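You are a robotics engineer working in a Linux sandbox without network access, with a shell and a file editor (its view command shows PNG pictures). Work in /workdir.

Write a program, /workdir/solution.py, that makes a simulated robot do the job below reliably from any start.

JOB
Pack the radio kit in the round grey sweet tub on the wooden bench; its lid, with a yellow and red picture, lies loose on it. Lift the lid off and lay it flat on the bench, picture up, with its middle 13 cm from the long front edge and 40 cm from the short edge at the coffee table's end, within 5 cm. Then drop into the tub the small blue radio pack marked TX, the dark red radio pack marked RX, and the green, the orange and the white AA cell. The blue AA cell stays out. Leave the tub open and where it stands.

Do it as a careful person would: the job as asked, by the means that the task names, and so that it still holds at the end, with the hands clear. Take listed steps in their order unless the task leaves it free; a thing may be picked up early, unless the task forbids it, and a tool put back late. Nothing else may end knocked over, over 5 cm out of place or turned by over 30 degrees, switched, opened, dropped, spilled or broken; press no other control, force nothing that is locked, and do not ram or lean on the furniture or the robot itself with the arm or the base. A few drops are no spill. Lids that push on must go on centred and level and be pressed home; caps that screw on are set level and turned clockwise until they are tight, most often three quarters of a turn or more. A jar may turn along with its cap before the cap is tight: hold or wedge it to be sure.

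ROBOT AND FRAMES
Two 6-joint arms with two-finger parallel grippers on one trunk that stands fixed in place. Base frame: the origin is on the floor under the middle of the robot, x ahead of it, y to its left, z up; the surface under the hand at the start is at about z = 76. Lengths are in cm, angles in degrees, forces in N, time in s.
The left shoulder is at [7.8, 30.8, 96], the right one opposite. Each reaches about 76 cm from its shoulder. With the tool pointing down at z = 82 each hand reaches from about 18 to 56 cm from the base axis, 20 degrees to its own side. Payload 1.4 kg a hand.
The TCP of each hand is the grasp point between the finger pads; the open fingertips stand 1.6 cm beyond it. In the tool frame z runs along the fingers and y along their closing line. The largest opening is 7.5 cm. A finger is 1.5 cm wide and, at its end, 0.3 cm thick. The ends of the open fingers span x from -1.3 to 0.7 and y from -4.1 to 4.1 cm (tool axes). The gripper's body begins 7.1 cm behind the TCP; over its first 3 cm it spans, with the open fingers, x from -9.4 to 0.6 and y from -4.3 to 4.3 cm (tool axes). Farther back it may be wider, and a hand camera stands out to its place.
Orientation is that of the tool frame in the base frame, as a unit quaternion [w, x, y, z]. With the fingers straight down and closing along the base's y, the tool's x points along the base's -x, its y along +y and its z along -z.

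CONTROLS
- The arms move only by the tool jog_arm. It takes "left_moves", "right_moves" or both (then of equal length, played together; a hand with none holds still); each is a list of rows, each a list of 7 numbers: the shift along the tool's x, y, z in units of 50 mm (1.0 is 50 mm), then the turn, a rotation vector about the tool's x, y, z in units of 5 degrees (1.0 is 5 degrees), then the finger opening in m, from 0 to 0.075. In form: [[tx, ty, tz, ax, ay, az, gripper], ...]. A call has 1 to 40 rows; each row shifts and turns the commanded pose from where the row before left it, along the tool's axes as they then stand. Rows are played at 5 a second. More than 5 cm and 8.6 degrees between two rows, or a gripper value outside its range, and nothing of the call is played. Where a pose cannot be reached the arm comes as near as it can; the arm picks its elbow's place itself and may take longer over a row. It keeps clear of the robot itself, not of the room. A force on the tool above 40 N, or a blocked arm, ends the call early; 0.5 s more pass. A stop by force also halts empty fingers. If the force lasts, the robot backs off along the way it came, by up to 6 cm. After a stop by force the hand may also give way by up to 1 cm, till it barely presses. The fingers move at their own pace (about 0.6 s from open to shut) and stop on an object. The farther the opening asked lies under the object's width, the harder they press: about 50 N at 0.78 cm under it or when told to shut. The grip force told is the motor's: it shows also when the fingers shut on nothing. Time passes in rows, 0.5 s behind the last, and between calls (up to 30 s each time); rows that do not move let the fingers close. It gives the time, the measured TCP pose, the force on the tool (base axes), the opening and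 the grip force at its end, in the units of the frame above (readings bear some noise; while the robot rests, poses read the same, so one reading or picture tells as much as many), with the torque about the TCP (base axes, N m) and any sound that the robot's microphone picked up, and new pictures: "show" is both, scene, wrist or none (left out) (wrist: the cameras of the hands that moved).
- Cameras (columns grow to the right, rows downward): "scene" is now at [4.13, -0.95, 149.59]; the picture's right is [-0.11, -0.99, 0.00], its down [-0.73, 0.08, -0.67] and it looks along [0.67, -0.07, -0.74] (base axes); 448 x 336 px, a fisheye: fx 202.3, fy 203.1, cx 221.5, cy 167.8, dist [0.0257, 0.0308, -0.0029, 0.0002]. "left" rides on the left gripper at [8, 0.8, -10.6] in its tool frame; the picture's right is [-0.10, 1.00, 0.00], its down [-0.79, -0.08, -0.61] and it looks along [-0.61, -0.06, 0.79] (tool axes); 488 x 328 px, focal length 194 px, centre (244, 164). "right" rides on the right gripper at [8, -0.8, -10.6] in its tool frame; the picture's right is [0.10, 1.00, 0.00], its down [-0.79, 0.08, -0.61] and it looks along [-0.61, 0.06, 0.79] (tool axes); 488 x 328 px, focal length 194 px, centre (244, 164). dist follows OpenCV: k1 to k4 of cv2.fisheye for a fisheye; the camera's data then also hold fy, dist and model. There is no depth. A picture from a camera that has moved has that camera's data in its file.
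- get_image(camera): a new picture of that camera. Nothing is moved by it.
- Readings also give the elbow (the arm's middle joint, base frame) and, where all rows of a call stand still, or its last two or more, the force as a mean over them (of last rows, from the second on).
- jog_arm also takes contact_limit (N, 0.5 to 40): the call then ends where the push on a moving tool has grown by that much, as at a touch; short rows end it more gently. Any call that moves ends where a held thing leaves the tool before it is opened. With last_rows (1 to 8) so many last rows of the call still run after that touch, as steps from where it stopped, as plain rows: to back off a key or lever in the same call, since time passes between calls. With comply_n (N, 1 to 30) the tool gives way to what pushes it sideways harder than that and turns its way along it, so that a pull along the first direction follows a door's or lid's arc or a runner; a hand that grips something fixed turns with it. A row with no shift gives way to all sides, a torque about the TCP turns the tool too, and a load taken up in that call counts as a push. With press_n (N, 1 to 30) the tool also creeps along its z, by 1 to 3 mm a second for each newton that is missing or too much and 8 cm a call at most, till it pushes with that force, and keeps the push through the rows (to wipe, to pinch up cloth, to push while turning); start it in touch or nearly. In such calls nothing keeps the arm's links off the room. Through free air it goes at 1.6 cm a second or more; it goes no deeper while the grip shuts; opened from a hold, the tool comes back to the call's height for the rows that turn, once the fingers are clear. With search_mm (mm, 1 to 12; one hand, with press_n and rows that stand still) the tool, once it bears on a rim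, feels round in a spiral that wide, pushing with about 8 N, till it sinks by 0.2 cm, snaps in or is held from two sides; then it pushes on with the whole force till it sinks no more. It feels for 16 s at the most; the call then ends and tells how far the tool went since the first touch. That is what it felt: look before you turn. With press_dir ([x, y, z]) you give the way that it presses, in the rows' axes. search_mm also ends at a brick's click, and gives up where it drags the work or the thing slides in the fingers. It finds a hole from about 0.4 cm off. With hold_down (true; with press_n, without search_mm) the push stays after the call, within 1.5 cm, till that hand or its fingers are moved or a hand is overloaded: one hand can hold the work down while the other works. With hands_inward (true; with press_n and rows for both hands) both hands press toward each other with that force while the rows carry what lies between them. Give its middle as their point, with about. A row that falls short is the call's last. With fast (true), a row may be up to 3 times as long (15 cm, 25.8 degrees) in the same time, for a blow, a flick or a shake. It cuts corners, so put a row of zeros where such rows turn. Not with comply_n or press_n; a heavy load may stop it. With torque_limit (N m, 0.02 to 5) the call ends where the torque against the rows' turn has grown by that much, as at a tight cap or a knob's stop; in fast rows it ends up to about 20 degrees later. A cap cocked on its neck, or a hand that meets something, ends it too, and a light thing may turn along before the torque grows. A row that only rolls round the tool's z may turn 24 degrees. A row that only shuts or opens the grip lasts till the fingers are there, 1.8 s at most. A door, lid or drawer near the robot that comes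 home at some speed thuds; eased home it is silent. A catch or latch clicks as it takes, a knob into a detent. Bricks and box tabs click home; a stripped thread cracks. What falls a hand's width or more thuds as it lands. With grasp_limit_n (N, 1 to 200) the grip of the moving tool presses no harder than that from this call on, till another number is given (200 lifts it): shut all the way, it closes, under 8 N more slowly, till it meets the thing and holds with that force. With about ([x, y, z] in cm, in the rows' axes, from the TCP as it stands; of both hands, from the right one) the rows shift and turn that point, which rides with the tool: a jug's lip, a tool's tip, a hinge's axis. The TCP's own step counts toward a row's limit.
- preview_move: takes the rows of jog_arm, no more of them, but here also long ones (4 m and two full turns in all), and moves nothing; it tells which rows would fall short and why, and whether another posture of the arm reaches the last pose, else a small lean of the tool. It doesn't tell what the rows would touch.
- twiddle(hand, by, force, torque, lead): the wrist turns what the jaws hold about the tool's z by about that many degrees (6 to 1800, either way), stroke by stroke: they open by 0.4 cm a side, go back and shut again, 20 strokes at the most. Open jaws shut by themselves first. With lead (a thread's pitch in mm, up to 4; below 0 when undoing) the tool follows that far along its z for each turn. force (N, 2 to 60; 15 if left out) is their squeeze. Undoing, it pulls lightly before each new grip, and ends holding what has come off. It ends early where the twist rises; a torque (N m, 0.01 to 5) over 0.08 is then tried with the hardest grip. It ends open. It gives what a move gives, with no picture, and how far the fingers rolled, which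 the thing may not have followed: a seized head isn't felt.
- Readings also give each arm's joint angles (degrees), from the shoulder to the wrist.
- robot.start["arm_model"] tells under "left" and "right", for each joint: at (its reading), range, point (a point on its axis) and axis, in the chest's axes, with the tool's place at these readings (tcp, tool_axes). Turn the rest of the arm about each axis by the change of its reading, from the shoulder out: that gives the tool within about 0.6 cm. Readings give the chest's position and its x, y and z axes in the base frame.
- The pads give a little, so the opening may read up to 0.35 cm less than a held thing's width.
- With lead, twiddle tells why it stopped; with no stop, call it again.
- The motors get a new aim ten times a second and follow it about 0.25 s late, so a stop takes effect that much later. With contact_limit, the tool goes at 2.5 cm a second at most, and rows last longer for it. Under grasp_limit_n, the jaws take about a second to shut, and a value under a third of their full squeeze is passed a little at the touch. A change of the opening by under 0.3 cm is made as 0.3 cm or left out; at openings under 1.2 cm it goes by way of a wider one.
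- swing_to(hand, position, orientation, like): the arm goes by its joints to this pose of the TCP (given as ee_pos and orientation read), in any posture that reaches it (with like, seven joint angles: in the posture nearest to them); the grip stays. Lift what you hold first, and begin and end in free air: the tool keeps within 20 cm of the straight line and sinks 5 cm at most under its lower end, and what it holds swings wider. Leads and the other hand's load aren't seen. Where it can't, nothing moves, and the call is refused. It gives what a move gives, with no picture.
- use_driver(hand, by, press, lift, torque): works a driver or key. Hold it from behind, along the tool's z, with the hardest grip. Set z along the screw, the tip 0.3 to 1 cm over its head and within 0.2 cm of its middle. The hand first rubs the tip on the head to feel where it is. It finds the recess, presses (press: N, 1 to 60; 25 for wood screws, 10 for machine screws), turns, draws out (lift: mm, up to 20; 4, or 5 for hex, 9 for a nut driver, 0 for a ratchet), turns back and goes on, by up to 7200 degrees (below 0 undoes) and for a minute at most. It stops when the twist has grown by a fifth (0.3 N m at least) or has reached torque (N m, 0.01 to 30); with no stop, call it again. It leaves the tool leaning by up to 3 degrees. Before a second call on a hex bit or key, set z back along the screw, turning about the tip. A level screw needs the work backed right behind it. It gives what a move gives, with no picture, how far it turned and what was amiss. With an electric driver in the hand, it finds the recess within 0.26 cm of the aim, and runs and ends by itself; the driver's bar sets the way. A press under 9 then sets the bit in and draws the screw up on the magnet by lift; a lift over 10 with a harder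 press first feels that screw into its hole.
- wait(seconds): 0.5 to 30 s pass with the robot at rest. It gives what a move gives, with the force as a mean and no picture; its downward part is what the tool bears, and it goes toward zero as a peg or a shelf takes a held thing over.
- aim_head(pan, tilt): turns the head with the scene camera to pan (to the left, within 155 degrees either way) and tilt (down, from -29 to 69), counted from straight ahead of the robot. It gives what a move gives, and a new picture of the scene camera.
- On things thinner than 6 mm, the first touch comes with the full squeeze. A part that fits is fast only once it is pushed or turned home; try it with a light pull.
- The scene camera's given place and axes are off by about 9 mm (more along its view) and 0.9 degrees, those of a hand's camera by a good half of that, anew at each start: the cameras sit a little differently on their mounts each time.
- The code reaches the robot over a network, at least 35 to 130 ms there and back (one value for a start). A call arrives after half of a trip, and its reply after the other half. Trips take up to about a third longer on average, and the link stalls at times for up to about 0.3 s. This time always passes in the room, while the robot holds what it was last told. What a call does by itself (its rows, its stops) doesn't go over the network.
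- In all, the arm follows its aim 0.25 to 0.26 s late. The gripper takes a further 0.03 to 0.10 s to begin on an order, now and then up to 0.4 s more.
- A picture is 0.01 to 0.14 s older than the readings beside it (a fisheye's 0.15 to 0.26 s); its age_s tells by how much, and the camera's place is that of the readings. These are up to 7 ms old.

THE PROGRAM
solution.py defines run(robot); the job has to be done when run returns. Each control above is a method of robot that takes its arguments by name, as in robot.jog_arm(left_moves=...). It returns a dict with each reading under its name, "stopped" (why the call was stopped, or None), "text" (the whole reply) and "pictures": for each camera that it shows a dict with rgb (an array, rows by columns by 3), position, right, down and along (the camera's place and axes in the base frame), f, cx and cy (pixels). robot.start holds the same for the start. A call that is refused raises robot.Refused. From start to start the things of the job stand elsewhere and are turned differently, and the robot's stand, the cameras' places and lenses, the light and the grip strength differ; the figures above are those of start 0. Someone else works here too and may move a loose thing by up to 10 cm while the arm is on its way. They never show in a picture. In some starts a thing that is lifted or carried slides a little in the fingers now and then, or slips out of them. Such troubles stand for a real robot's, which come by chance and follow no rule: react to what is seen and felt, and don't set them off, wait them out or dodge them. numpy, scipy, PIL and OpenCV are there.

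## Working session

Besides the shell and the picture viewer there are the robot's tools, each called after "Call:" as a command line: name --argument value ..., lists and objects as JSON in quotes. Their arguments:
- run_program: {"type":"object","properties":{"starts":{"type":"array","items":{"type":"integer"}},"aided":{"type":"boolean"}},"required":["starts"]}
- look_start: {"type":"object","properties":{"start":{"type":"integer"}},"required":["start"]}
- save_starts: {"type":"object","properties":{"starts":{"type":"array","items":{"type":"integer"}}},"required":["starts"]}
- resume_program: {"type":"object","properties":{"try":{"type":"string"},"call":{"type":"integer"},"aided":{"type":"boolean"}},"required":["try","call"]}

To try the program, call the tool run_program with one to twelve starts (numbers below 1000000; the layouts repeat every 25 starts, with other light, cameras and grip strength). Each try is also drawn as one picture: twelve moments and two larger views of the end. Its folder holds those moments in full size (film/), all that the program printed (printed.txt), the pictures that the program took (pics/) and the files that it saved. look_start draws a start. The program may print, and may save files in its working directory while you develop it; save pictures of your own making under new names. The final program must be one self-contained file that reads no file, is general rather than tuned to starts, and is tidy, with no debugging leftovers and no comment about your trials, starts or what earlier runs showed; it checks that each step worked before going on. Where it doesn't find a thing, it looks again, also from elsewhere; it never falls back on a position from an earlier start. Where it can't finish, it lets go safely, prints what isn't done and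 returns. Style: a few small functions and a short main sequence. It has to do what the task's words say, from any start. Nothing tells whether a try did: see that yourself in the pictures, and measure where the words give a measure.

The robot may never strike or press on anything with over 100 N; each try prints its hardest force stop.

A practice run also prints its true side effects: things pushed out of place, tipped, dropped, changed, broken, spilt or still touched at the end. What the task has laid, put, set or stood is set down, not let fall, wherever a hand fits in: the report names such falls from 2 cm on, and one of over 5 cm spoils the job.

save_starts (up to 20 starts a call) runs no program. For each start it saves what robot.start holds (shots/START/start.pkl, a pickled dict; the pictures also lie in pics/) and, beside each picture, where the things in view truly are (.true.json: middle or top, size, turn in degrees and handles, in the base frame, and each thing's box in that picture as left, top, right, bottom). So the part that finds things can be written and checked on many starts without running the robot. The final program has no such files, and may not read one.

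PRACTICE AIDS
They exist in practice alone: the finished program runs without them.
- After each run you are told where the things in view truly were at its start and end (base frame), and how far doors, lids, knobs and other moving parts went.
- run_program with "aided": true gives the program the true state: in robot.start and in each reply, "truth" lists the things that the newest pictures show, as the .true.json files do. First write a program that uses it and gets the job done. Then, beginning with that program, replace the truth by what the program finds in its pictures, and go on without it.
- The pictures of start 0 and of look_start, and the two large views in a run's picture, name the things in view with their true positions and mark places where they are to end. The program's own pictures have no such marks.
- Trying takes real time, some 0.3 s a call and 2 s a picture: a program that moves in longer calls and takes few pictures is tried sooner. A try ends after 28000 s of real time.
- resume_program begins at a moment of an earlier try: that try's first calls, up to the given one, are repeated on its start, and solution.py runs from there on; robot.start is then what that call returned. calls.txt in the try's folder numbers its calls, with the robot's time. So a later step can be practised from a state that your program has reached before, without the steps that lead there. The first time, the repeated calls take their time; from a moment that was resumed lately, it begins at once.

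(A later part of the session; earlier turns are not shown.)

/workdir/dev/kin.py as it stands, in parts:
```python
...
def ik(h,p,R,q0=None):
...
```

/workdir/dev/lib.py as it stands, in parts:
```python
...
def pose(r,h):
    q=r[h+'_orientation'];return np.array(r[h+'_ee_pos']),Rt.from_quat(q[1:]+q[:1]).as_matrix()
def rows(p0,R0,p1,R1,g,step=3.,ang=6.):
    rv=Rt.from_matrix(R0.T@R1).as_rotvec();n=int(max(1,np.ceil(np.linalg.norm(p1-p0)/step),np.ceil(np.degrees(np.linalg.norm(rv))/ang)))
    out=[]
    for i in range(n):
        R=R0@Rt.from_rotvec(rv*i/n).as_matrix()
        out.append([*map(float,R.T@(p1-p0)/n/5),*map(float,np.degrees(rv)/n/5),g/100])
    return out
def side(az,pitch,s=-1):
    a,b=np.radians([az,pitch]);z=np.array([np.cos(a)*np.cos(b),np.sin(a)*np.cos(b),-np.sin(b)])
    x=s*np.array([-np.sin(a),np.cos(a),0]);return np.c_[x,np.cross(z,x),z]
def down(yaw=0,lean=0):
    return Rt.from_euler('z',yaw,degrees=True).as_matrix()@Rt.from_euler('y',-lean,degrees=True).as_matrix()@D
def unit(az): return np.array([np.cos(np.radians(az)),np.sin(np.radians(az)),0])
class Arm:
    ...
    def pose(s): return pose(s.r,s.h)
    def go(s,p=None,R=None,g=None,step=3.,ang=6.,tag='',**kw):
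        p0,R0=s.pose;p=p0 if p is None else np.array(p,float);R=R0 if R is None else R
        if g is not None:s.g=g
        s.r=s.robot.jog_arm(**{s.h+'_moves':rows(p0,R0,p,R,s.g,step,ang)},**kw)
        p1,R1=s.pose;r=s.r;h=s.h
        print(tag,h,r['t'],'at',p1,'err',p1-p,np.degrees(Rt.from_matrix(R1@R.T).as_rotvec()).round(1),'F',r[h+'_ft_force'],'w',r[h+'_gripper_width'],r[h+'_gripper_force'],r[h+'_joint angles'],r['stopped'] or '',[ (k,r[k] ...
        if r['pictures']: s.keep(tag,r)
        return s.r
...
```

View /workdir/pics/m.png

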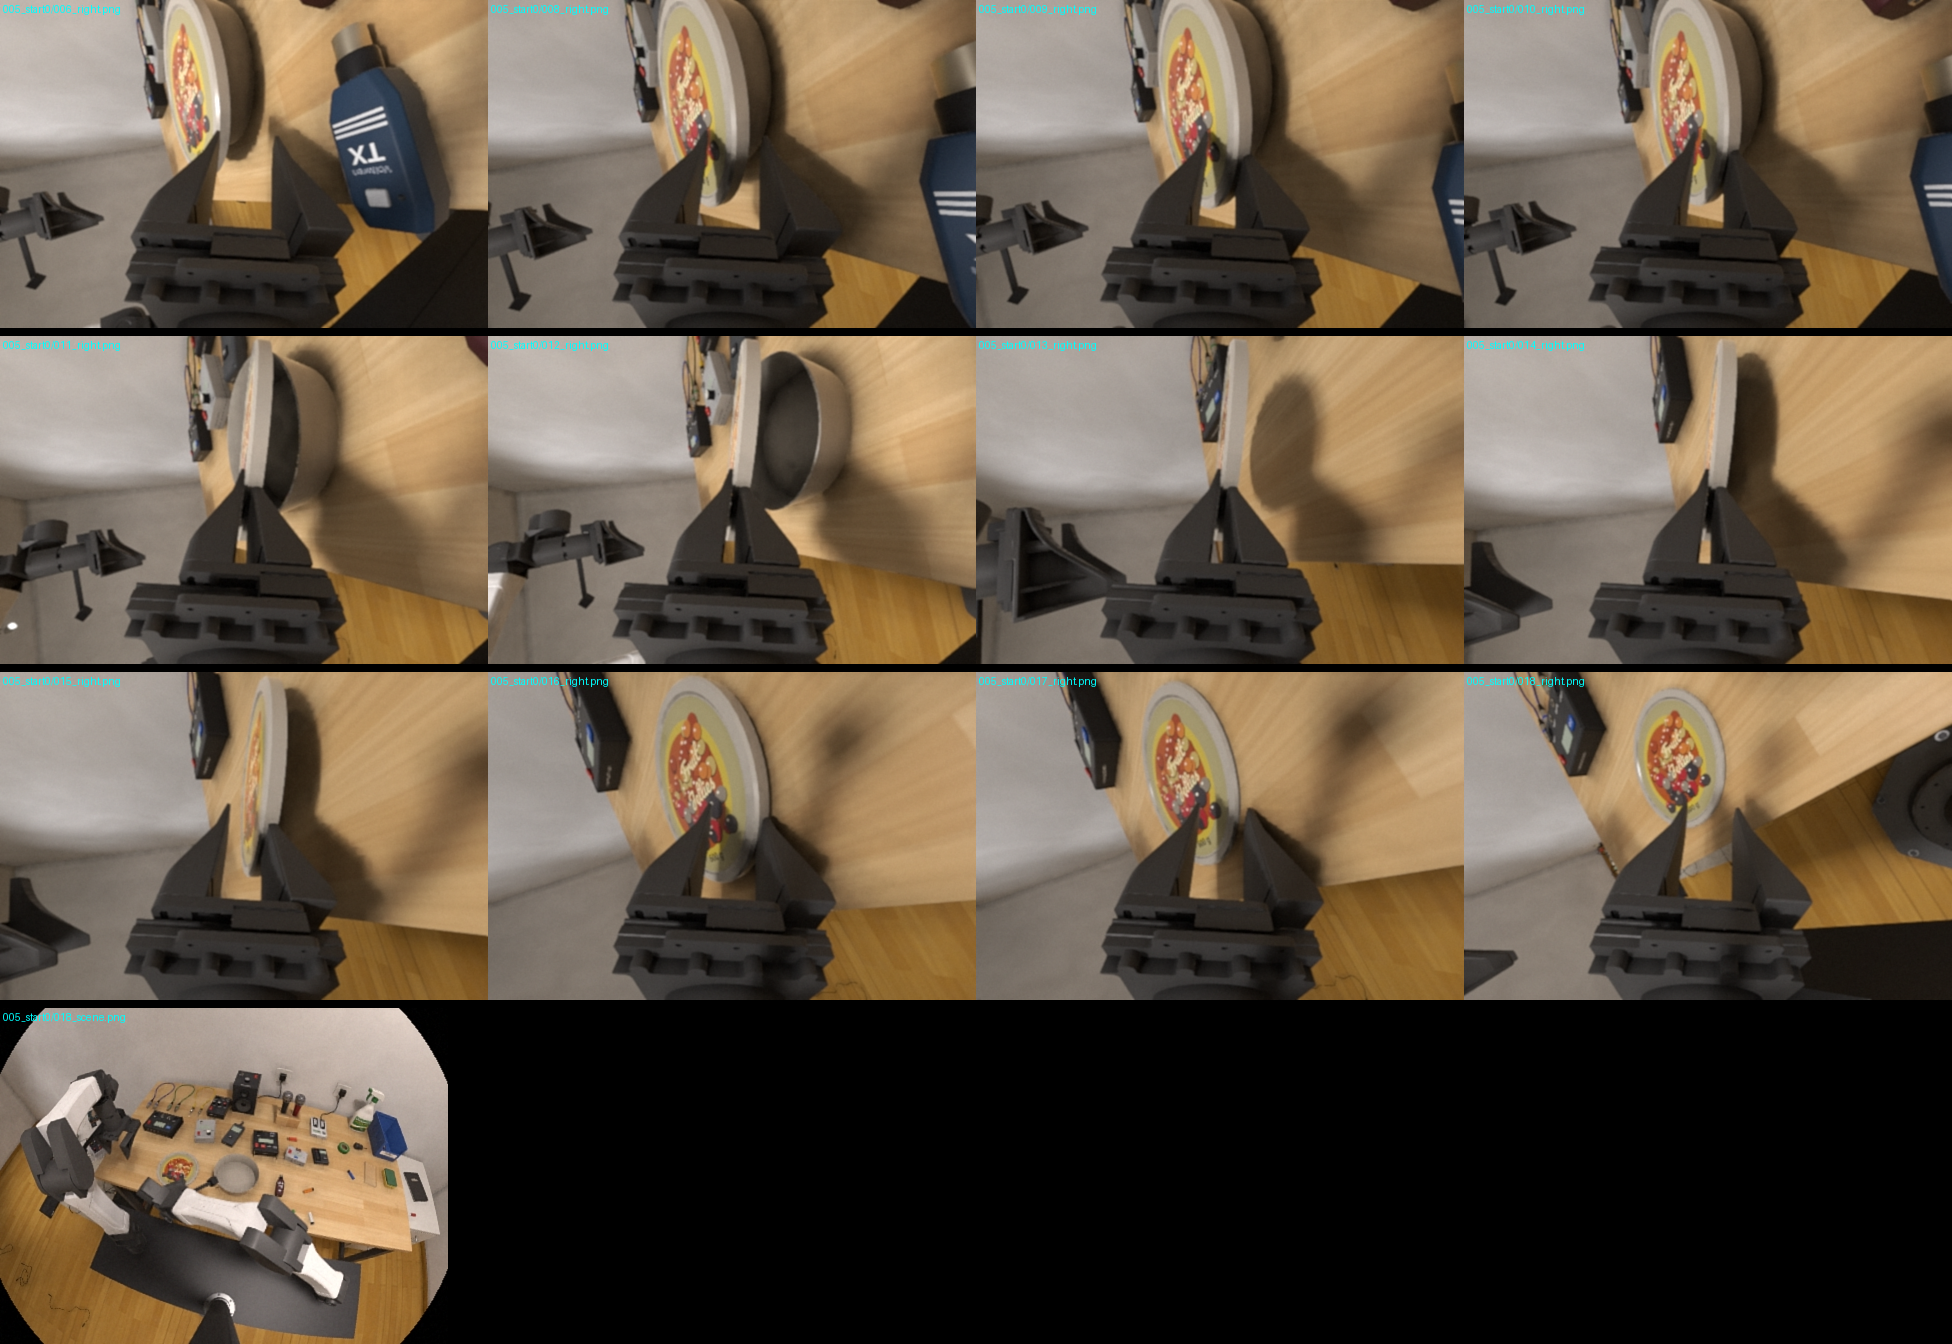

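```bash
cd /workdir; cat > dev/vis.py <<'E'
import numpy as np,cv2,pickle,json
np.set_printoptions(precision=2,suppress=True,linewidth=200)
def load(i):
    s=pickle.load(open(f'/workdir/shots/{i}/start.pkl','rb'));T={}
    for c in ['scene','left','right']:
        for t in json.load(open(f'/workdir/shots/{i}/pics/000_{c}.true.json'))['things']: T[t['name']]=t
    return s,T
def project(pic,P):
    d=(np.asarray(P,float)-pic['position'])@np.array([pic['right'],pic['down'],pic['along']]).T
    if 'dist' in pic:
        r=np.hypot(d[...,0],d[...,1])+1e-9;th=np.arctan2(r,d[...,2]);k=pic['dist']
        s=th*(1+th**2*(k[0]+th**2*(k[1]+th**2*(k[2]+th**2*k[3]))))/r
    else: s=1/np.maximum(d[...,2],1e-3)
    return np.stack([pic['cx']+pic['f']*s*d[...,0],pic['cy']+pic.get('fy',pic['f'])*s*d[...,1]],-1)
def ortho(pic,x0,x1,y0,y1,z,res):
    X,Y=np.meshgrid(np.arange(x1,x0,-res),np.arange(y1,y0,-res),indexing='ij')
    uv=project(pic,np.stack([X,Y,np.full_like(X,z)],-1)).astype('f4')
    return cv2.remap(pic['rgb'],uv[...,0],uv[...,1],cv2.INTER_LINEAR),X,Y
E
cat > dev/t1.py <<'E'
from vis import *
out=[]
for i in [0,1,2,3,5,6,7,9,10,12,14,15]:
    s,T=load(i);im,X,Y=ortho(s['pictures']['right'],22,68,-48,18,77,.14)
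    for n,t in T.items():
        if 'AA' in n or n in('radio receiver','radio transmitter'):
            cv2.circle(im,(int((18-t['centre'][1])/.14),int((68-t['centre'][0])/.14)),3,(255,0,255),-1)
    cv2.putText(im,str(i),(5,20),0,.7,(0,255,255),2);out.append(im)
M=np.vstack([np.hstack(out[k:k+4]) for k in range(0,12,4)]);cv2.imwrite('/workdir/pics/m.png',M[...,::-1])
E
cd dev; python3 t1.py
```

```text
(no output)
```

View /workdir/pics/m.png

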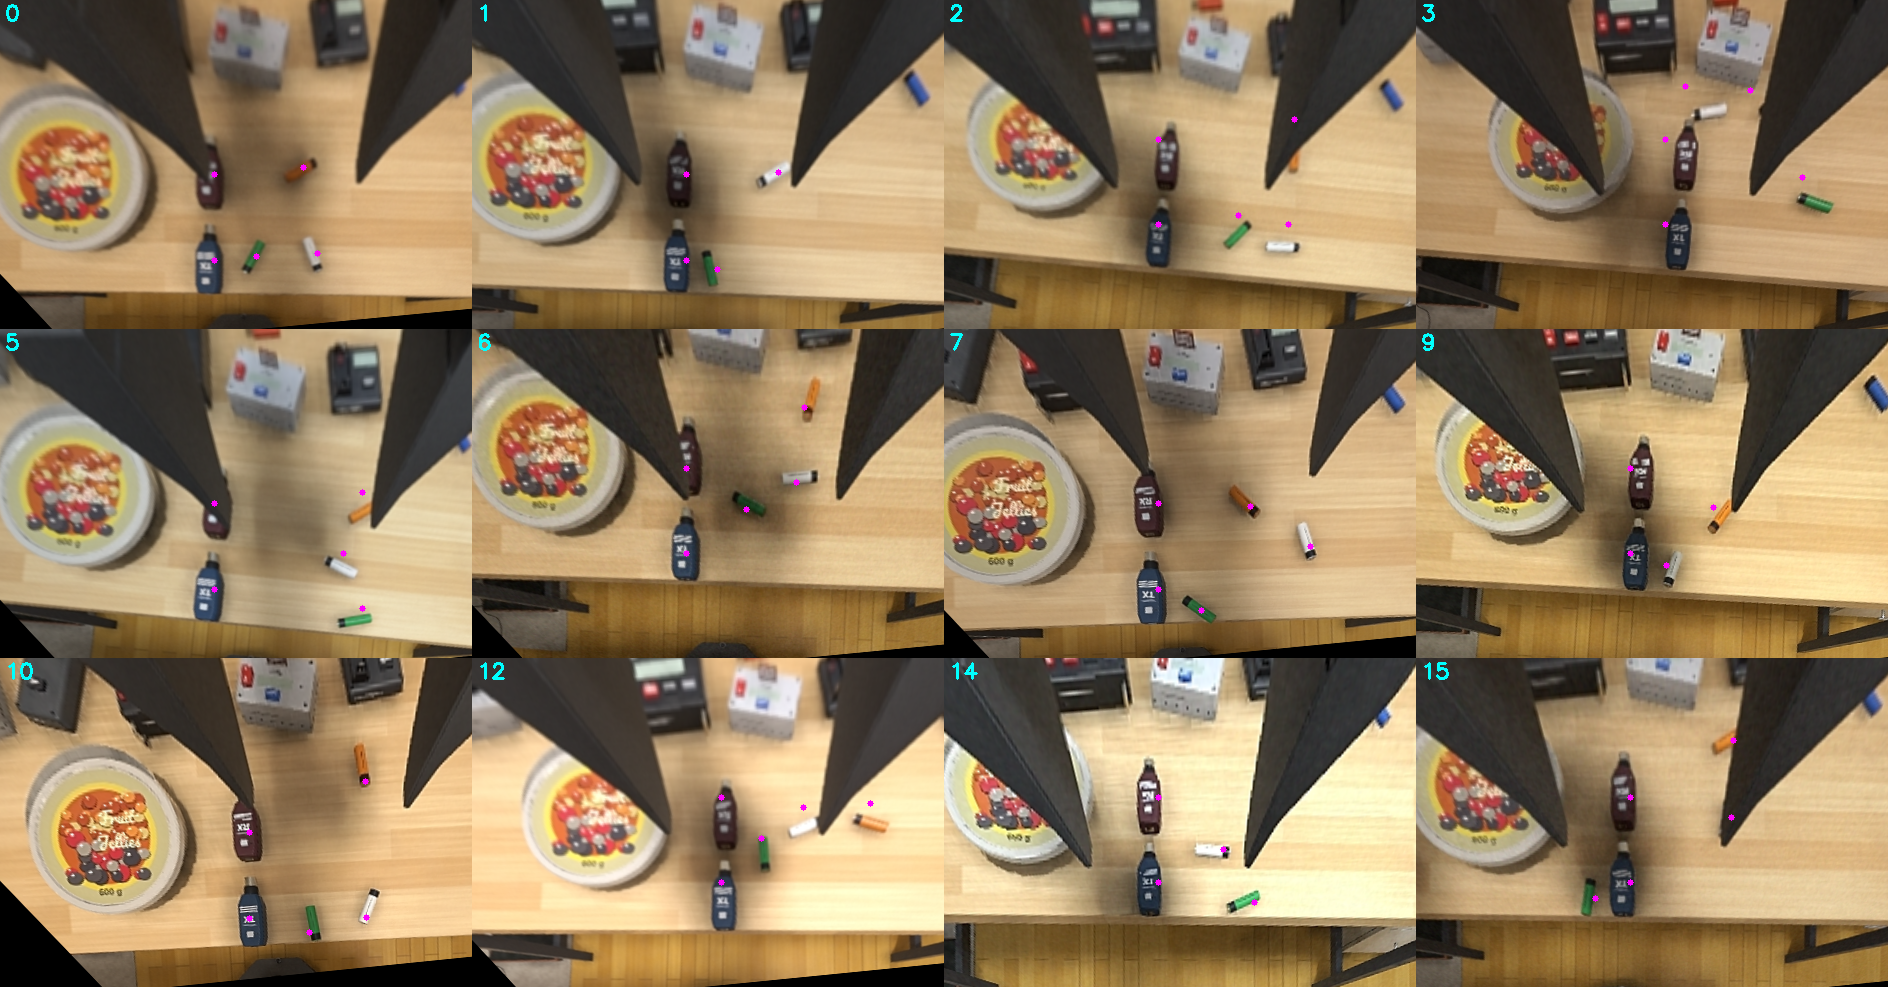

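```bash
cd /workdir; cat > solution.py <<'E'
import sys; sys.path.insert(0,'/workdir/dev')
from lib import *
UP=np.array([0,0,1.])
def run(robot):
    h='right';cmd=list(pose(robot.start,h));g=4
    def go(p,R,step=3,still=2,tag='',**kw):
        p=np.array(p,float);r=robot.jog_arm(right_moves=rows(*cmd,p,R,g,step),**kw);cmd[:]=p,R;s=''
        for k in range(still+1):
            p1,R1=pose(r,h);s+=f' {p1-p}'
            if k<still:r=robot.jog_arm(right_moves=[[0]*6+[g/100]])
        print(tag,s,np.degrees(Rt.from_matrix(R1@R.T).as_rotvec()).round(1),r['stopped'] or '');return r
    c=np.array([40.7,4,88]);u=unit(45);R=side(45,28)
    go(c-13*u+5*UP,side(60,45))
    go(c-13*u,R,tag='down');go(c-8*u,R,1,tag='in');go(c-8*u-.5*UP,R,tag='-5mm');go(c-8*u+2*UP,R,.5,tag='up');go(c-8*u+2.3*UP,R,.5,tag='+3mm')
    go(c-8*u+2*UP,R,.5,tag='-3mm');go(c-8*u+2*UP,R,.5,tag='0')
    c=np.array([40,30,84]);u=unit(35);R=side(35,42)
    go(c-7*u+6*UP,R,tag='over');go(c-7*u,R,1,tag='down');go(c-11*u,R,.7,tag='back');go(c-11*u+8*UP,R,tag='up')
    go([36,5,97],side(45,50));go([38,-25,97],D,tag='top')
    for p in [(38,-25,88),(39,-24,83),(38.7,-24,81),(38.7,-24.3,81),(38.7,-24.6,81),(39,-24.6,81),(39.3,-24.6,81),(39.3,-24.6,88),(52,-25,88),(52,-25,83),(30,-25,88),(30,-25,83)]:
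        go(p,D,2,tag=str(p))
    go([38,-25,97],D)
    r=go([45,-25,115],D,still=0,tag='far');print(r['text'][-600:],[k for k in r if 'right' not in k and 'left' not in k])
    go([45,-25,115],D,tag='zero');go([38,-25,97],D,tag='back')
E
```

```text
(no output)
```

Call:
run_program --starts '[3]' --aided true

```text
start 3: the program ran to its end; ended at 96 s after 88 calls; force stops 0; side effects: none; picture: runs/006_start3/film.png
truly, at the start (base frame, cm): sweet tub lid middle [45.7, -1.0, 81.3], turned -90.0 degrees; green AA cell middle [43.2, -36.1, 76.7], turned -16.0 degrees; sweet tub middle [48.0, 0.0, 78.5], turned -90.0 degrees; orange AA cell middle [55.3, -28.8, 76.7], turned -64.0 degrees; white AA cell middle [55.9, -19.8, 76.7], turned 17.0 degrees; radio receiver middle [48.5, -17.0, 77.3], turned -90.0 degrees; radio transmitter middle [36.5, -17.0, 77.3], turned -90.0 degrees; cable test button middle [63.6, 37.0, 80.5], slid to -0.0 (shut 0.0, open 0.2); cable tester power switch middle [64.9, 48.1, 80.6], turned to -12.0 degrees (shut -12.0, open 12.0); erase button middle [64.4, -12.3, 80.5], slid to -0.0 (shut 0.0, open 0.2); stop button middle [64.0, -9.7, 80.5], slid to -0.0 (shut 0.0, open 0.2); backup drive power switch middle [64.6, -19.2, 80.0], turned to -12.0 degrees (shut -12.0, open 12.0); record button middle [63.6, -7.1, 80.5], slid to -0.0 (shut 0.0, open 0.2); recorder power switch middle [63.3, -4.4, 80.6], turned to -12.0 degrees (shut -12.0, open 12.0); card backup drive middle [64.5, -22.5, 77.8], turned -101.0 degrees; cable tester middle [67.2, 42.0, 78.2], turned -97.0 degrees
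truly, at the end (base frame, cm): sweet tub lid middle [45.7, -1.0, 81.3], turned -90.0 degrees; green AA cell middle [43.2, -36.1, 76.7], turned -16.0 degrees; sweet tub middle [48.0, 0.0, 78.5], turned -90.0 degrees; orange AA cell middle [55.3, -28.8, 76.7], turned -64.0 degrees; white AA cell middle [55.9, -19.8, 76.7], turned 17.0 degrees; radio receiver middle [48.5, -17.0, 77.3], turned -90.0 degrees; radio transmitter middle [36.5, -17.0, 77.3], turned -90.0 degrees; radio transmitter power button middle [33.4, -17.0, 78.7], slid to -0.0 (shut 0.0, open 0.2); card backup drive middle [64.5, -22.5, 77.8], turned -101.0 degrees; backup drive power switch middle [64.6, -19.2, 80.0], turned to -12.0 degrees (shut -12.0, open 12.0); red memory card middle [66.3, -22.9, 79.5], turned -101.0 degrees; stop button middle [64.0, -9.7, 80.5], slid to -0.0 (shut 0.0, open 0.2); record button middle [63.6, -7.1, 80.5], slid to -0.0 (shut 0.0, open 0.2); recorder power switch middle [63.3, -4.4, 80.6], turned to -12.0 degrees (shut -12.0, open 12.0); cell tester middle [68.5, -34.5, 77.6], turned -80.0 degrees; field recorder middle [67.2, -8.0, 78.1], turned -82.0 degrees
truly, parts that move: cable test button slides from 0 (shut) to 2 (open) mm: -0 at the start, -0 to -0 on the way, -0 at the end; cable tester power switch turns from -12 (shut) to 12 (open) degrees: -12 at the start, -12 to -12 on the way, -12 at the end; erase button slides from 0 (shut) to 2 (open) mm: -0 at the start, -0 to -0 on the way, -0 at the end; stop button slides from 0 (shut) to 2 (open) mm: -0 at the start, -0 to -0 on the way, -0 at the end; backup drive power switch turns from -12 (shut) to 12 (open) degrees: -12 at the start, -12 to -12 on the way, -12 at the end; record button slides from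 0 (shut) to 2 (open) mm: -0 at the start, -0 to -0 on the way, -0 at the end; recorder power switch turns from -12 (shut) to 12 (open) degrees: -12 at the start, -12 to -12 on the way, -12 at the end; radio transmitter power button slides from 0 (shut) to 2 (open) mm: -0 at the start, -0 to -0 on the way, -0 at the end
 0.18 0.89] [0.15 0.18 0.88] [0.6 0.  0.1] 
back  [ 0.17 -0.16 -0.89] [ 0.12 -0.17 -0.91] [ 0.1  -0.16 -0.9 ] [-1.1  0.5  0.1] 
up  [ 0.07 -0.14 -1.23] [ 0.05 -0.12 -1.19] [ 0.05 -0.12 -1.18] [-1.1  0.6  0.1] 
  [ 0.09  0.37 -0.27] [ 0.08  0.33 -0.28] [ 0.08  0.33 -0.28] [-0.1 -0.  -0.2] 
top  [-0.1  -0.03  0.06] [-0.1  -0.04  0.06] [-0.1  -0.04  0.06] [-0.5 -0.3  0.3] 
(38, -25, 88)  [0.15 0.12 0.45] [0.14 0.12 0.46] [0.14 0.12 0.45] [-0.5 -0.7  0.3] 
(39, -24, 83)  [ 0.2  -0.13  0.39] [ 0.2  -0.13  0.39] [ 0.2  -0.13  0.39] [-0.3 -0.6  0.1] 
(38.7, -24, 81)  [ 0.26 -0.14  0.4 ] [ 0.26 -0.15  0.41] [ 0.25 -0.15  0.41] [-0.3 -0.7  0.1] 
(38.7, -24.3, 81)  [ 0.13 -0.01  0.34] [ 0.13 -0.01  0.33] [ 0.12 -0.01  0.33] [-0.5 -0.5 -0.1] 
(38.7, -24.6, 81)  [0.05 0.1  0.26] [0.05 0.1  0.27] [0.05 0.1  0.27] [-0.5 -0.3  0. ] 
(39, -24.6, 81)  [-0.22  0.05  0.23] [-0.21  0.05  0.23] [-0.21  0.05  0.23] [-0.5 -0.2  0. ] 
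(39.3, -24.6, 81)  [-0.08  0.07  0.18] [-0.07  0.07  0.18] [-0.07  0.07  0.18] [-0.5 -0.5  0. ] 
(39.3, -24.6, 88)  [-0.25 -0.09 -0.63] [-0.25 -0.1  -0.64] [-0.25 -0.1  -0.64] [-0.7  0.9  0. ] 
(52, -25, 88)  [-0.3   0.   -0.07] [-0.14  0.02 -0.71] [-0.27  0.   -0.87] [-0.7  1.3  0. ] 
(52, -25, 83)  [-0.36 -0.08  0.15] [-0.29 -0.05  0.17] [-0.29 -0.05  0.17] [-0.6  0.   0. ] 
(30, -25, 88)  [ 0.39 -0.32  0.04] [ 0.38 -0.31  0.04] [ 0.38 -0.31  0.04] [-0.5 -0.1  0.1] 
(30, -25, 83)  [ 0.26 -0.2   0.45] [ 0.26 -0.2   0.45] [ 0.25 -0.2   0.45] [-0.3 -0.6  0.1] 
  [-0.21  0.02 -0.03] [-0.17  0.03 -0.01] [-0.16  0.03 -0.01] [-0.5 -0.3  0. ] 
far  [ -5.6   -0.01 -14.06] [-0.5 -0.3  0. ] 
ientation: [0.003, 0.0, 1.0, -0.004]
right_ft_force: [-6.2, -0.4, -3.6]
right_ft_torque: [-0.05, -0.05, -0.04]
right_gripper_width: 4.0
right_gripper_force: 0.2
right_joint angles: [7.8, 25.4, 0.0, 66.6, 87.8, 90.5, 7.7]
right_elbow: [19.2, -28.19, 119.81]
right hand out of reach, approached as far as the arm can: row 2 (row 2: joint 4 at its end (1 is at the shoulder); short by 1.3 cm and 0.0 degrees)
right joints allow a turn about the tool's z of: [110.0, -130.0]
chest position: [-0.0, 0.01, 95.99]
chest axes: [[1.0, 0.0, 0.0], [0.0, 1.0, 0.0], [0.0, 0.0, 1.0]]
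head pan, tilt: [-15.4, 68.8] ['stopped', 'text', 't', 'chest position', 'chest axes', 'head pan, tilt', 'truth', 'pictures']
zero  [ -5.59  -0.01 -14.06] [ -5.59  -0.01 -14.06] [ -5.58  -0.01 -14.06] [-0.5 -0.3  0. ] 
back  [ -5.28  -0.22 -13.49] [ -5.29  -0.22 -13.49] [ -5.3   -0.22 -13.5 ] [-0.5 -0.8  0.1]
```

```bash
cd /workdir/dev; cat > t2.py <<'E'
from kin import *
D=np.diag([-1.,1,-1])
for yaw in [0,60,-90]:
  R=Rt.from_euler('z',yaw,degrees=True).as_matrix()@D;s=''
  for r in [15,20,25,30,35,40,45,50,53,56,59]:
    zs=[z for z in np.arange(76,108,1.) if ik('right',np.array([6+r,-30,z]),R,[0,30,90,60,90,-yaw])[1]<.05]
    s+=f' {r}:{max(zs) if zs else None}'
  print(yaw,s)
E
python3 t2.py
cat > t3.py <<'E'
from vis import *
out=[]
for i in range(20):
    s,T=load(i);im=s['pictures']['right']['rgb'][110:190,165:325]
    im=cv2.resize(im,None,fx=3,fy=3,interpolation=cv2.INTER_CUBIC)
    c=np.array([8,-.8,-10.6]);A=np.array([[.098,.995,0],[-.787,.078,-.612],[-.609,.06,.791]])
    for y in (-3.9,3.9):
      for x in (0,.7):
        d=A@(np.array([x,y,1.6])-c);u=244+193.7*d[0]/d[2];v=164+193.7*d[1]/d[2]
        cv2.circle(im,(int((u-165+.5)*3),int((v-110+.5)*3)),2,(255,0,255),-1)
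    cv2.putText(im,str(i),(5,20),0,.7,(0,255,255),2);out.append(im)
M=np.vstack([np.hstack(out[k:k+4]) for k in range(0,20,4)]);cv2.imwrite('/workdir/pics/m.png',M[...,::-1])
E
python3 t3.py
```

```text
0  15:102.0 20:103.0 25:103.0 30:102.0 35:100.0 40:96.0 45:90.0 50:None 53:None 56:None 59:None
60  15:101.0 20:103.0 25:103.0 30:102.0 35:101.0 40:98.0 45:93.0 50:83.0 53:None 56:None 59:None
-90  15:101.0 20:102.0 25:103.0 30:103.0 35:102.0 40:99.0 45:96.0 50:89.0 53:79.0 56:None 59:None
```

View /workdir/pics/m.png

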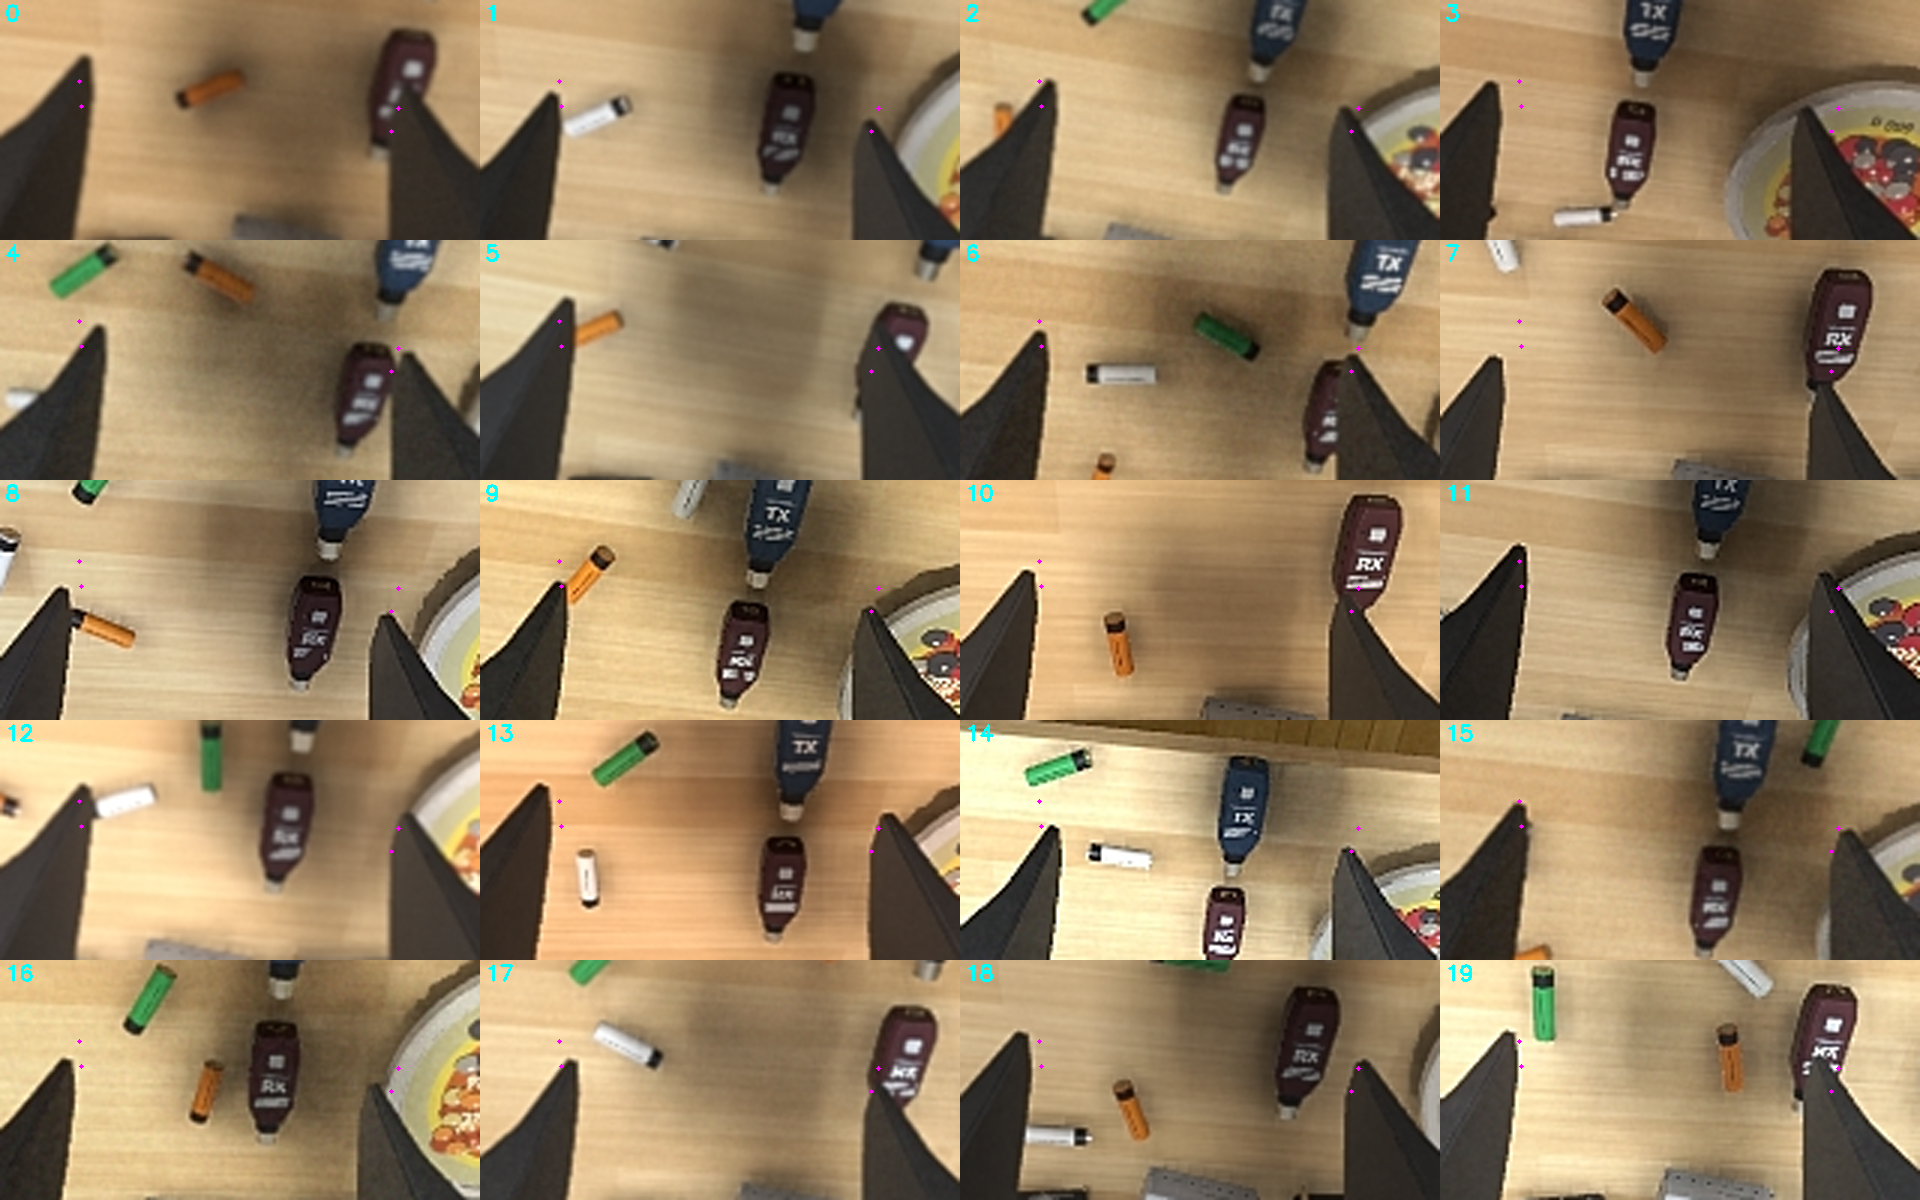

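```bash
cd /workdir/dev; cat > t2.py <<'E'
from kin import *
from lib import down
for lean in [10,15,20,25,30]:
 for yaw in [0,45,-45,90,-90]:
  if lean>20 and yaw: continue
  R=down(yaw,lean);s=''
  for z in [77.5,82,87,92,97]:
    lo,hi=30,70
    for _ in range(7):
        r=(lo+hi)/2
        if ik('right',np.array([6+r,-30,z]),R,[0,40,80,40,90,-yaw])[1]<.05: lo=r
        else: hi=r
    s+=f' z{z}:{lo:.1f}'
  print(lean,yaw,s)
for lean in [15,20]:
 for p in [(28.5,-12,77.5),(28.5,-18,77.5),(28.5,-33,77.5),(28.5,-18,92),(34,-7,77.5)]:
  s=''
  a=np.degrees(np.arctan2(p[1]+30,p[0]-6))
  for yaw in [-110,-90,-45,0,45,90,110]:
    q,e=ik('right',np.array(p),down(yaw+a,lean),[a,20,130,20,90,-yaw]);s+=f' {yaw}:{e:.1f}({q[2]:.0f},{q[5]:.0f})'
  print(lean,p,s)
E
python3 t2.py
```

```text
10 0  z77.5:53.1 z82:52.2 z87:50.9 z92:49.1 z97:46.2
10 45  z77.5:53.1 z82:52.5 z87:50.9 z92:49.1 z97:45.6
10 -45  z77.5:53.1 z82:52.5 z87:50.9 z92:49.1 z97:45.6
10 90  z77.5:53.1 z82:52.5 z87:50.9 z92:48.1 z97:43.8
10 -90  z77.5:53.1 z82:52.5 z87:50.9 z92:48.1 z97:43.8
15 0  z77.5:55.3 z82:54.4 z87:53.1 z92:51.2 z97:48.8
15 45  z77.5:54.7 z82:53.8 z87:52.5 z92:50.6 z97:47.8
15 -45  z77.5:54.7 z82:53.8 z87:52.5 z92:50.6 z97:47.8
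15 90  z77.5:53.1 z82:52.5 z87:50.9 z92:48.1 z97:43.4
15 -90  z77.5:53.1 z82:52.5 z87:50.9 z92:48.1 z97:43.4
20 0  z77.5:57.2 z82:56.6 z87:55.3 z92:53.4 z97:51.2
20 45  z77.5:56.2 z82:55.3 z87:54.1 z92:52.2 z97:49.7
20 -45  z77.5:56.2 z82:55.3 z87:54.1 z92:52.2 z97:49.7
20 90  z77.5:53.1 z82:52.5 z87:50.6 z92:47.8 z97:43.1
20 -90  z77.5:53.1 z82:52.5 z87:50.6 z92:47.8 z97:43.1
25 0  z77.5:59.4 z82:58.8 z87:57.5 z92:55.9 z97:53.4
30 0  z77.5:61.6 z82:60.9 z87:59.7 z92:58.1 z97:55.9
15 (28.5, -12, 77.5)  -110:0.0(128,111) -90:0.0(129,90) -45:0.0(133,44) 0:0.0(135,-0) 45:0.0(133,-44) 90:0.0(129,-90) 110:0.0(128,-111)
15 (28.5, -18, 77.5)  -110:0.0(136,111) -90:0.0(138,90) -45:0.0(141,44) 0:0.0(143,-0) 45:0.0(141,-44) 90:0.0(138,-90) 110:0.0(136,-111)
15 (28.5, -33, 77.5)  -110:0.0(143,111) -90:0.0(144,90) -45:0.0(148,44) 0:0.0(149,-0) 45:0.0(148,-44) 90:0.0(144,-90) 110:0.0(143,-111)
15 (28.5, -18, 92)  -110:0.0(118,111) -90:0.0(119,90) -45:0.0(122,44) 0:0.0(124,-0) 45:0.0(122,-44) 90:0.0(119,-90) 110:0.0(118,-111)
15 (34, -7, 77.5)  -110:0.0(107,111) -90:0.0(109,90) -45:0.0(113,44) 0:0.0(115,-0) 45:0.0(113,-44) 90:0.0(109,-90) 110:0.0(107,-111)
20 (28.5, -12, 77.5)  -110:0.0(125,114) -90:0.0(129,93) -45:0.0(137,45) 0:0.0(140,-0) 45:0.0(137,-45) 90:0.0(129,-93) 110:0.0(125,-114)
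20 (28.5, -18, 77.5)  -110:0.0(134,115) -90:0.0(137,94) -45:0.0(145,46) 0:0.0(148,-0) 45:0.0(145,-46) 90:0.0(137,-94) 110:0.0(134,-115)
20 (28.5, -33, 77.5)  -110:0.0(141,115) -90:0.0(144,94) -45:0.0(151,46) 0:0.0(154,-0) 45:0.0(151,-46) 90:0.0(144,-94) 110:0.0(141,-115)
20 (28.5, -18, 92)  -110:0.0(116,115) -90:0.0(119,94) -45:0.0(126,46) 0:0.0(128,-0) 45:0.0(126,-46) 90:0.0(119,-94) 110:0.0(116,-115)
20 (34, -7, 77.5)  -110:0.0(104,114) -90:0.0(109,93) -45:0.0(117,45) 0:0.0(121,-0) 45:0.0(117,-45) 90:0.0(109,-93) 110:0.0(104,-114)
```

```bash
cd /workdir; cat > solution.py <<'E'
import sys; sys.path.insert(0,'/workdir/dev')
from lib import *
UP=np.array([0,0,1.]);SH=np.array([6,-30,0])
T={};LOG=[]
def note(tag,r):
    for t in r.get('truth',[]):T[t['name']]=t
    if r['pictures']: LOG.append((tag,r,dict(T)))
def bearing(p): return np.degrees(np.arctan2(p[1]-SH[1],p[0]-SH[0]))
def above(p,yaw):
    a=bearing(p);r=np.hypot(*(p-SH)[:2]);reach=52.5+4.2*np.cos(np.radians(yaw-a))-.45*max(p[2]-82,0)
    extra=np.clip((r+1.5-reach)/.4,0,20)
    return Rt.from_rotvec(-np.radians(extra)*unit(a+90)).as_matrix()@down(yaw,20)
class Hand(Arm):
    def go(s,p=None,R=None,g=None,step=3.,ang=6.,tag='',tol=None,**kw):
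        p0,R0=s.pose;p=p0 if p is None else np.array(p,float);R=R0 if R is None else R
        if g is not None:s.g=g
        show=kw.pop('show',None)
        for k in range(6):
            p0,R0=s.pose
            s.r=r=s.robot.jog_arm(**{s.h+'_moves':rows(p0,R0,p,R,s.g,step,ang)+[[0]*6+[s.g/100]]},**kw)
            bad=r['stopped'] or [r[k] for k in r if 'reach' in k or 'short' in k]
            if bad or tol is None or np.linalg.norm(s.pose[0]-p)<tol:break
        p1,R1=s.pose;h=s.h
        print(tag,k,r['t'],'at',p1,'err',p1-p,np.degrees(Rt.from_matrix(R1@R.T).as_rotvec()).round(1),'F',r[h+'_ft_force'],'w',r[h+'_gripper_width'],r[h+'_gripper_force'],bad or '',[ (k,r[k]) for k in r if 'sound' in k or 'hear' in k] or '')
        if show:
            q=s.robot.get_image(camera=show);note(tag,{**r,**q})
            print('      ',[(t['name'][-8:],t['centre'],t['yaw'],t['tilt']) for t in q['truth'] if 'tub' in t['name'] or t['name']==CUR[0]])
        return r
CUR=['']
def run(robot):
    try: main(robot)
    finally: pickle.dump(LOG,open('log.pkl','wb'))
def main(robot):
    A=Hand(robot,'right');L=Hand(robot,'left');note('start',robot.start)
    L.go([14,56,100],down(60),tag='park');A.go([30,-50,98],down(-20),tag='cal',show='right')
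    note('scene',robot.aim_head(pan=15,tilt=58))
    c=np.array(T['sweet tub lid']['centre']);goal=np.r_[c[:2]+[-.7,26],76]
    az=45;pi=28;u=unit(az);R=side(az,pi)
    A.go(c-14*u+[0,0,13],side(az,50),g=4,tag='pre0')
    A.go(c-13.5*u+[0,0,6],R,tag='pre1',show='right')
    c=np.array(T['sweet tub lid']['centre'])
    A.go(c-12.5*u+[0,0,1.5],R,step=1.5,tol=.4,tag='pre2',show='right')
    A.go(c-9.5*u+[0,0,.5],R,step=1,tol=.3,tag='in1')
    A.go(c-8.0*u+[0,0,.3],R,step=1,tol=.25,tag='in2',show='right')
    A.go(c-7.9*u+[0,0,1.8],side(az,25),g=2.1,step=.5,tol=.4,tag='tilt')
    A.go(c-7.6*u+[0,0,3.6],side(az,22),g=1.5,step=.5,tol=.4,tag='tilt2',show='scene')
    A.go(c-7.3*u+[0,0,6],side(az,20),g=0,step=.6,tag='shut')
    A.go(c-7.3*u+[0,0,10],side(az,18),step=1,tag='lift',show='right')
    az=35;u=unit(az)
    A.go(goal-7.3*u+[0,0,15],side(az,18),step=2,tag='over',show='right')
    A.go(goal-6.9*u+[0,0,6.3],side(az,20),step=1,tol=.6,tag='down',show='right')
    A.go(g=2.5,tag='loose')
    R=side(az,42);tip=goal-7.4*u+[0,0,.8]
    A.go(tip-R@[0,1.75,1.6],R,g=3.5,step=.7,ang=3,tag='lay')
    A.go(tip-R@[0,1.75,1.6]-4*u,R,step=.7,ang=3,tol=.8,tag='back')
    A.go(tip-R@[0,1.75,1.6]-4*u+14*UP,R,tag='up',show='right')
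    A.go([34,-10,97],down(20,20),tag='home',ang=8)
    A.go([33,-27,98],down(0,0),g=0,tag='survey1',show='right')
    A.go([45,-27,95],down(0,5),g=0,tag='survey2',show='right')
    note('scene2',robot.aim_head(pan=15,tilt=58))
    for n,w,h,off,rel in [('radio transmitter',5,78.4,3.8,79.4),('radio receiver',5,78.4,-.6,79.4),('green AA cell',3.4,77.7,-4.6,79.8),('orange AA cell',3.4,77.7,-4.6,79.8),('white AA cell',3.4,77.7,-4.6,79.8)]:
        CUR[0]=n
        def spot():
            t=T[n];c=np.array(t['centre']);ax=t['yaw']+90
            if w>4:c=c-1.*unit(ax)
            a=bearing(c);return np.r_[c[:2],h],a+(ax-a+90)%180-90
        c,yaw=spot();p=np.r_[c[:2],90];A.go(p,above(p,yaw),g=w,tag='hov0',ang=8,show='right')
        for dz in [6,3]:
            c,yaw=spot();p=c+dz*UP;A.go(p,above(p,yaw),tag=f'hov{dz}',step=1.5,tol=.4,show='right')
        A.go(c-(0 if w>4 else 1)*UP,above(c,yaw),step=.4,contact_limit=5,tag='touch',show='right')
        A.go(g=0,tag='grip',grasp_limit_n=25)
        p=np.r_[c[:2],88];A.go(p,above(p,yaw),tag='lift',step=2,show='right')
        t=np.array(T['sweet tub']['centre']);yaw=bearing(t);d=t+off*unit(yaw+90)-1.*unit(yaw)
        p=np.r_[d[:2],88];A.go(p,above(p,yaw),tag='carry',step=2,ang=8,tol=.6,show='right')
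        p=np.r_[d[:2],rel];A.go(p,above(p,yaw),tag='lower',step=.6,contact_limit=6)
        A.go(g=A.r['right_gripper_width']+1.2,tag='open')
        p=np.r_[d[:2],89];A.go(p,above(p,yaw),tag='leave',step=1.5,show='right')
    A.go([30,-40,98],down(-20),tag='park');note('end',robot.aim_head(pan=10,tilt=58))
E
cat > dev/last.sh <<'E'
#!/bin/bash
# last N run folders
ls -d /workdir/runs/*/ | tail -n ${1:-1}
E
chmod +x dev/last.sh
```

```text
(no output)
```

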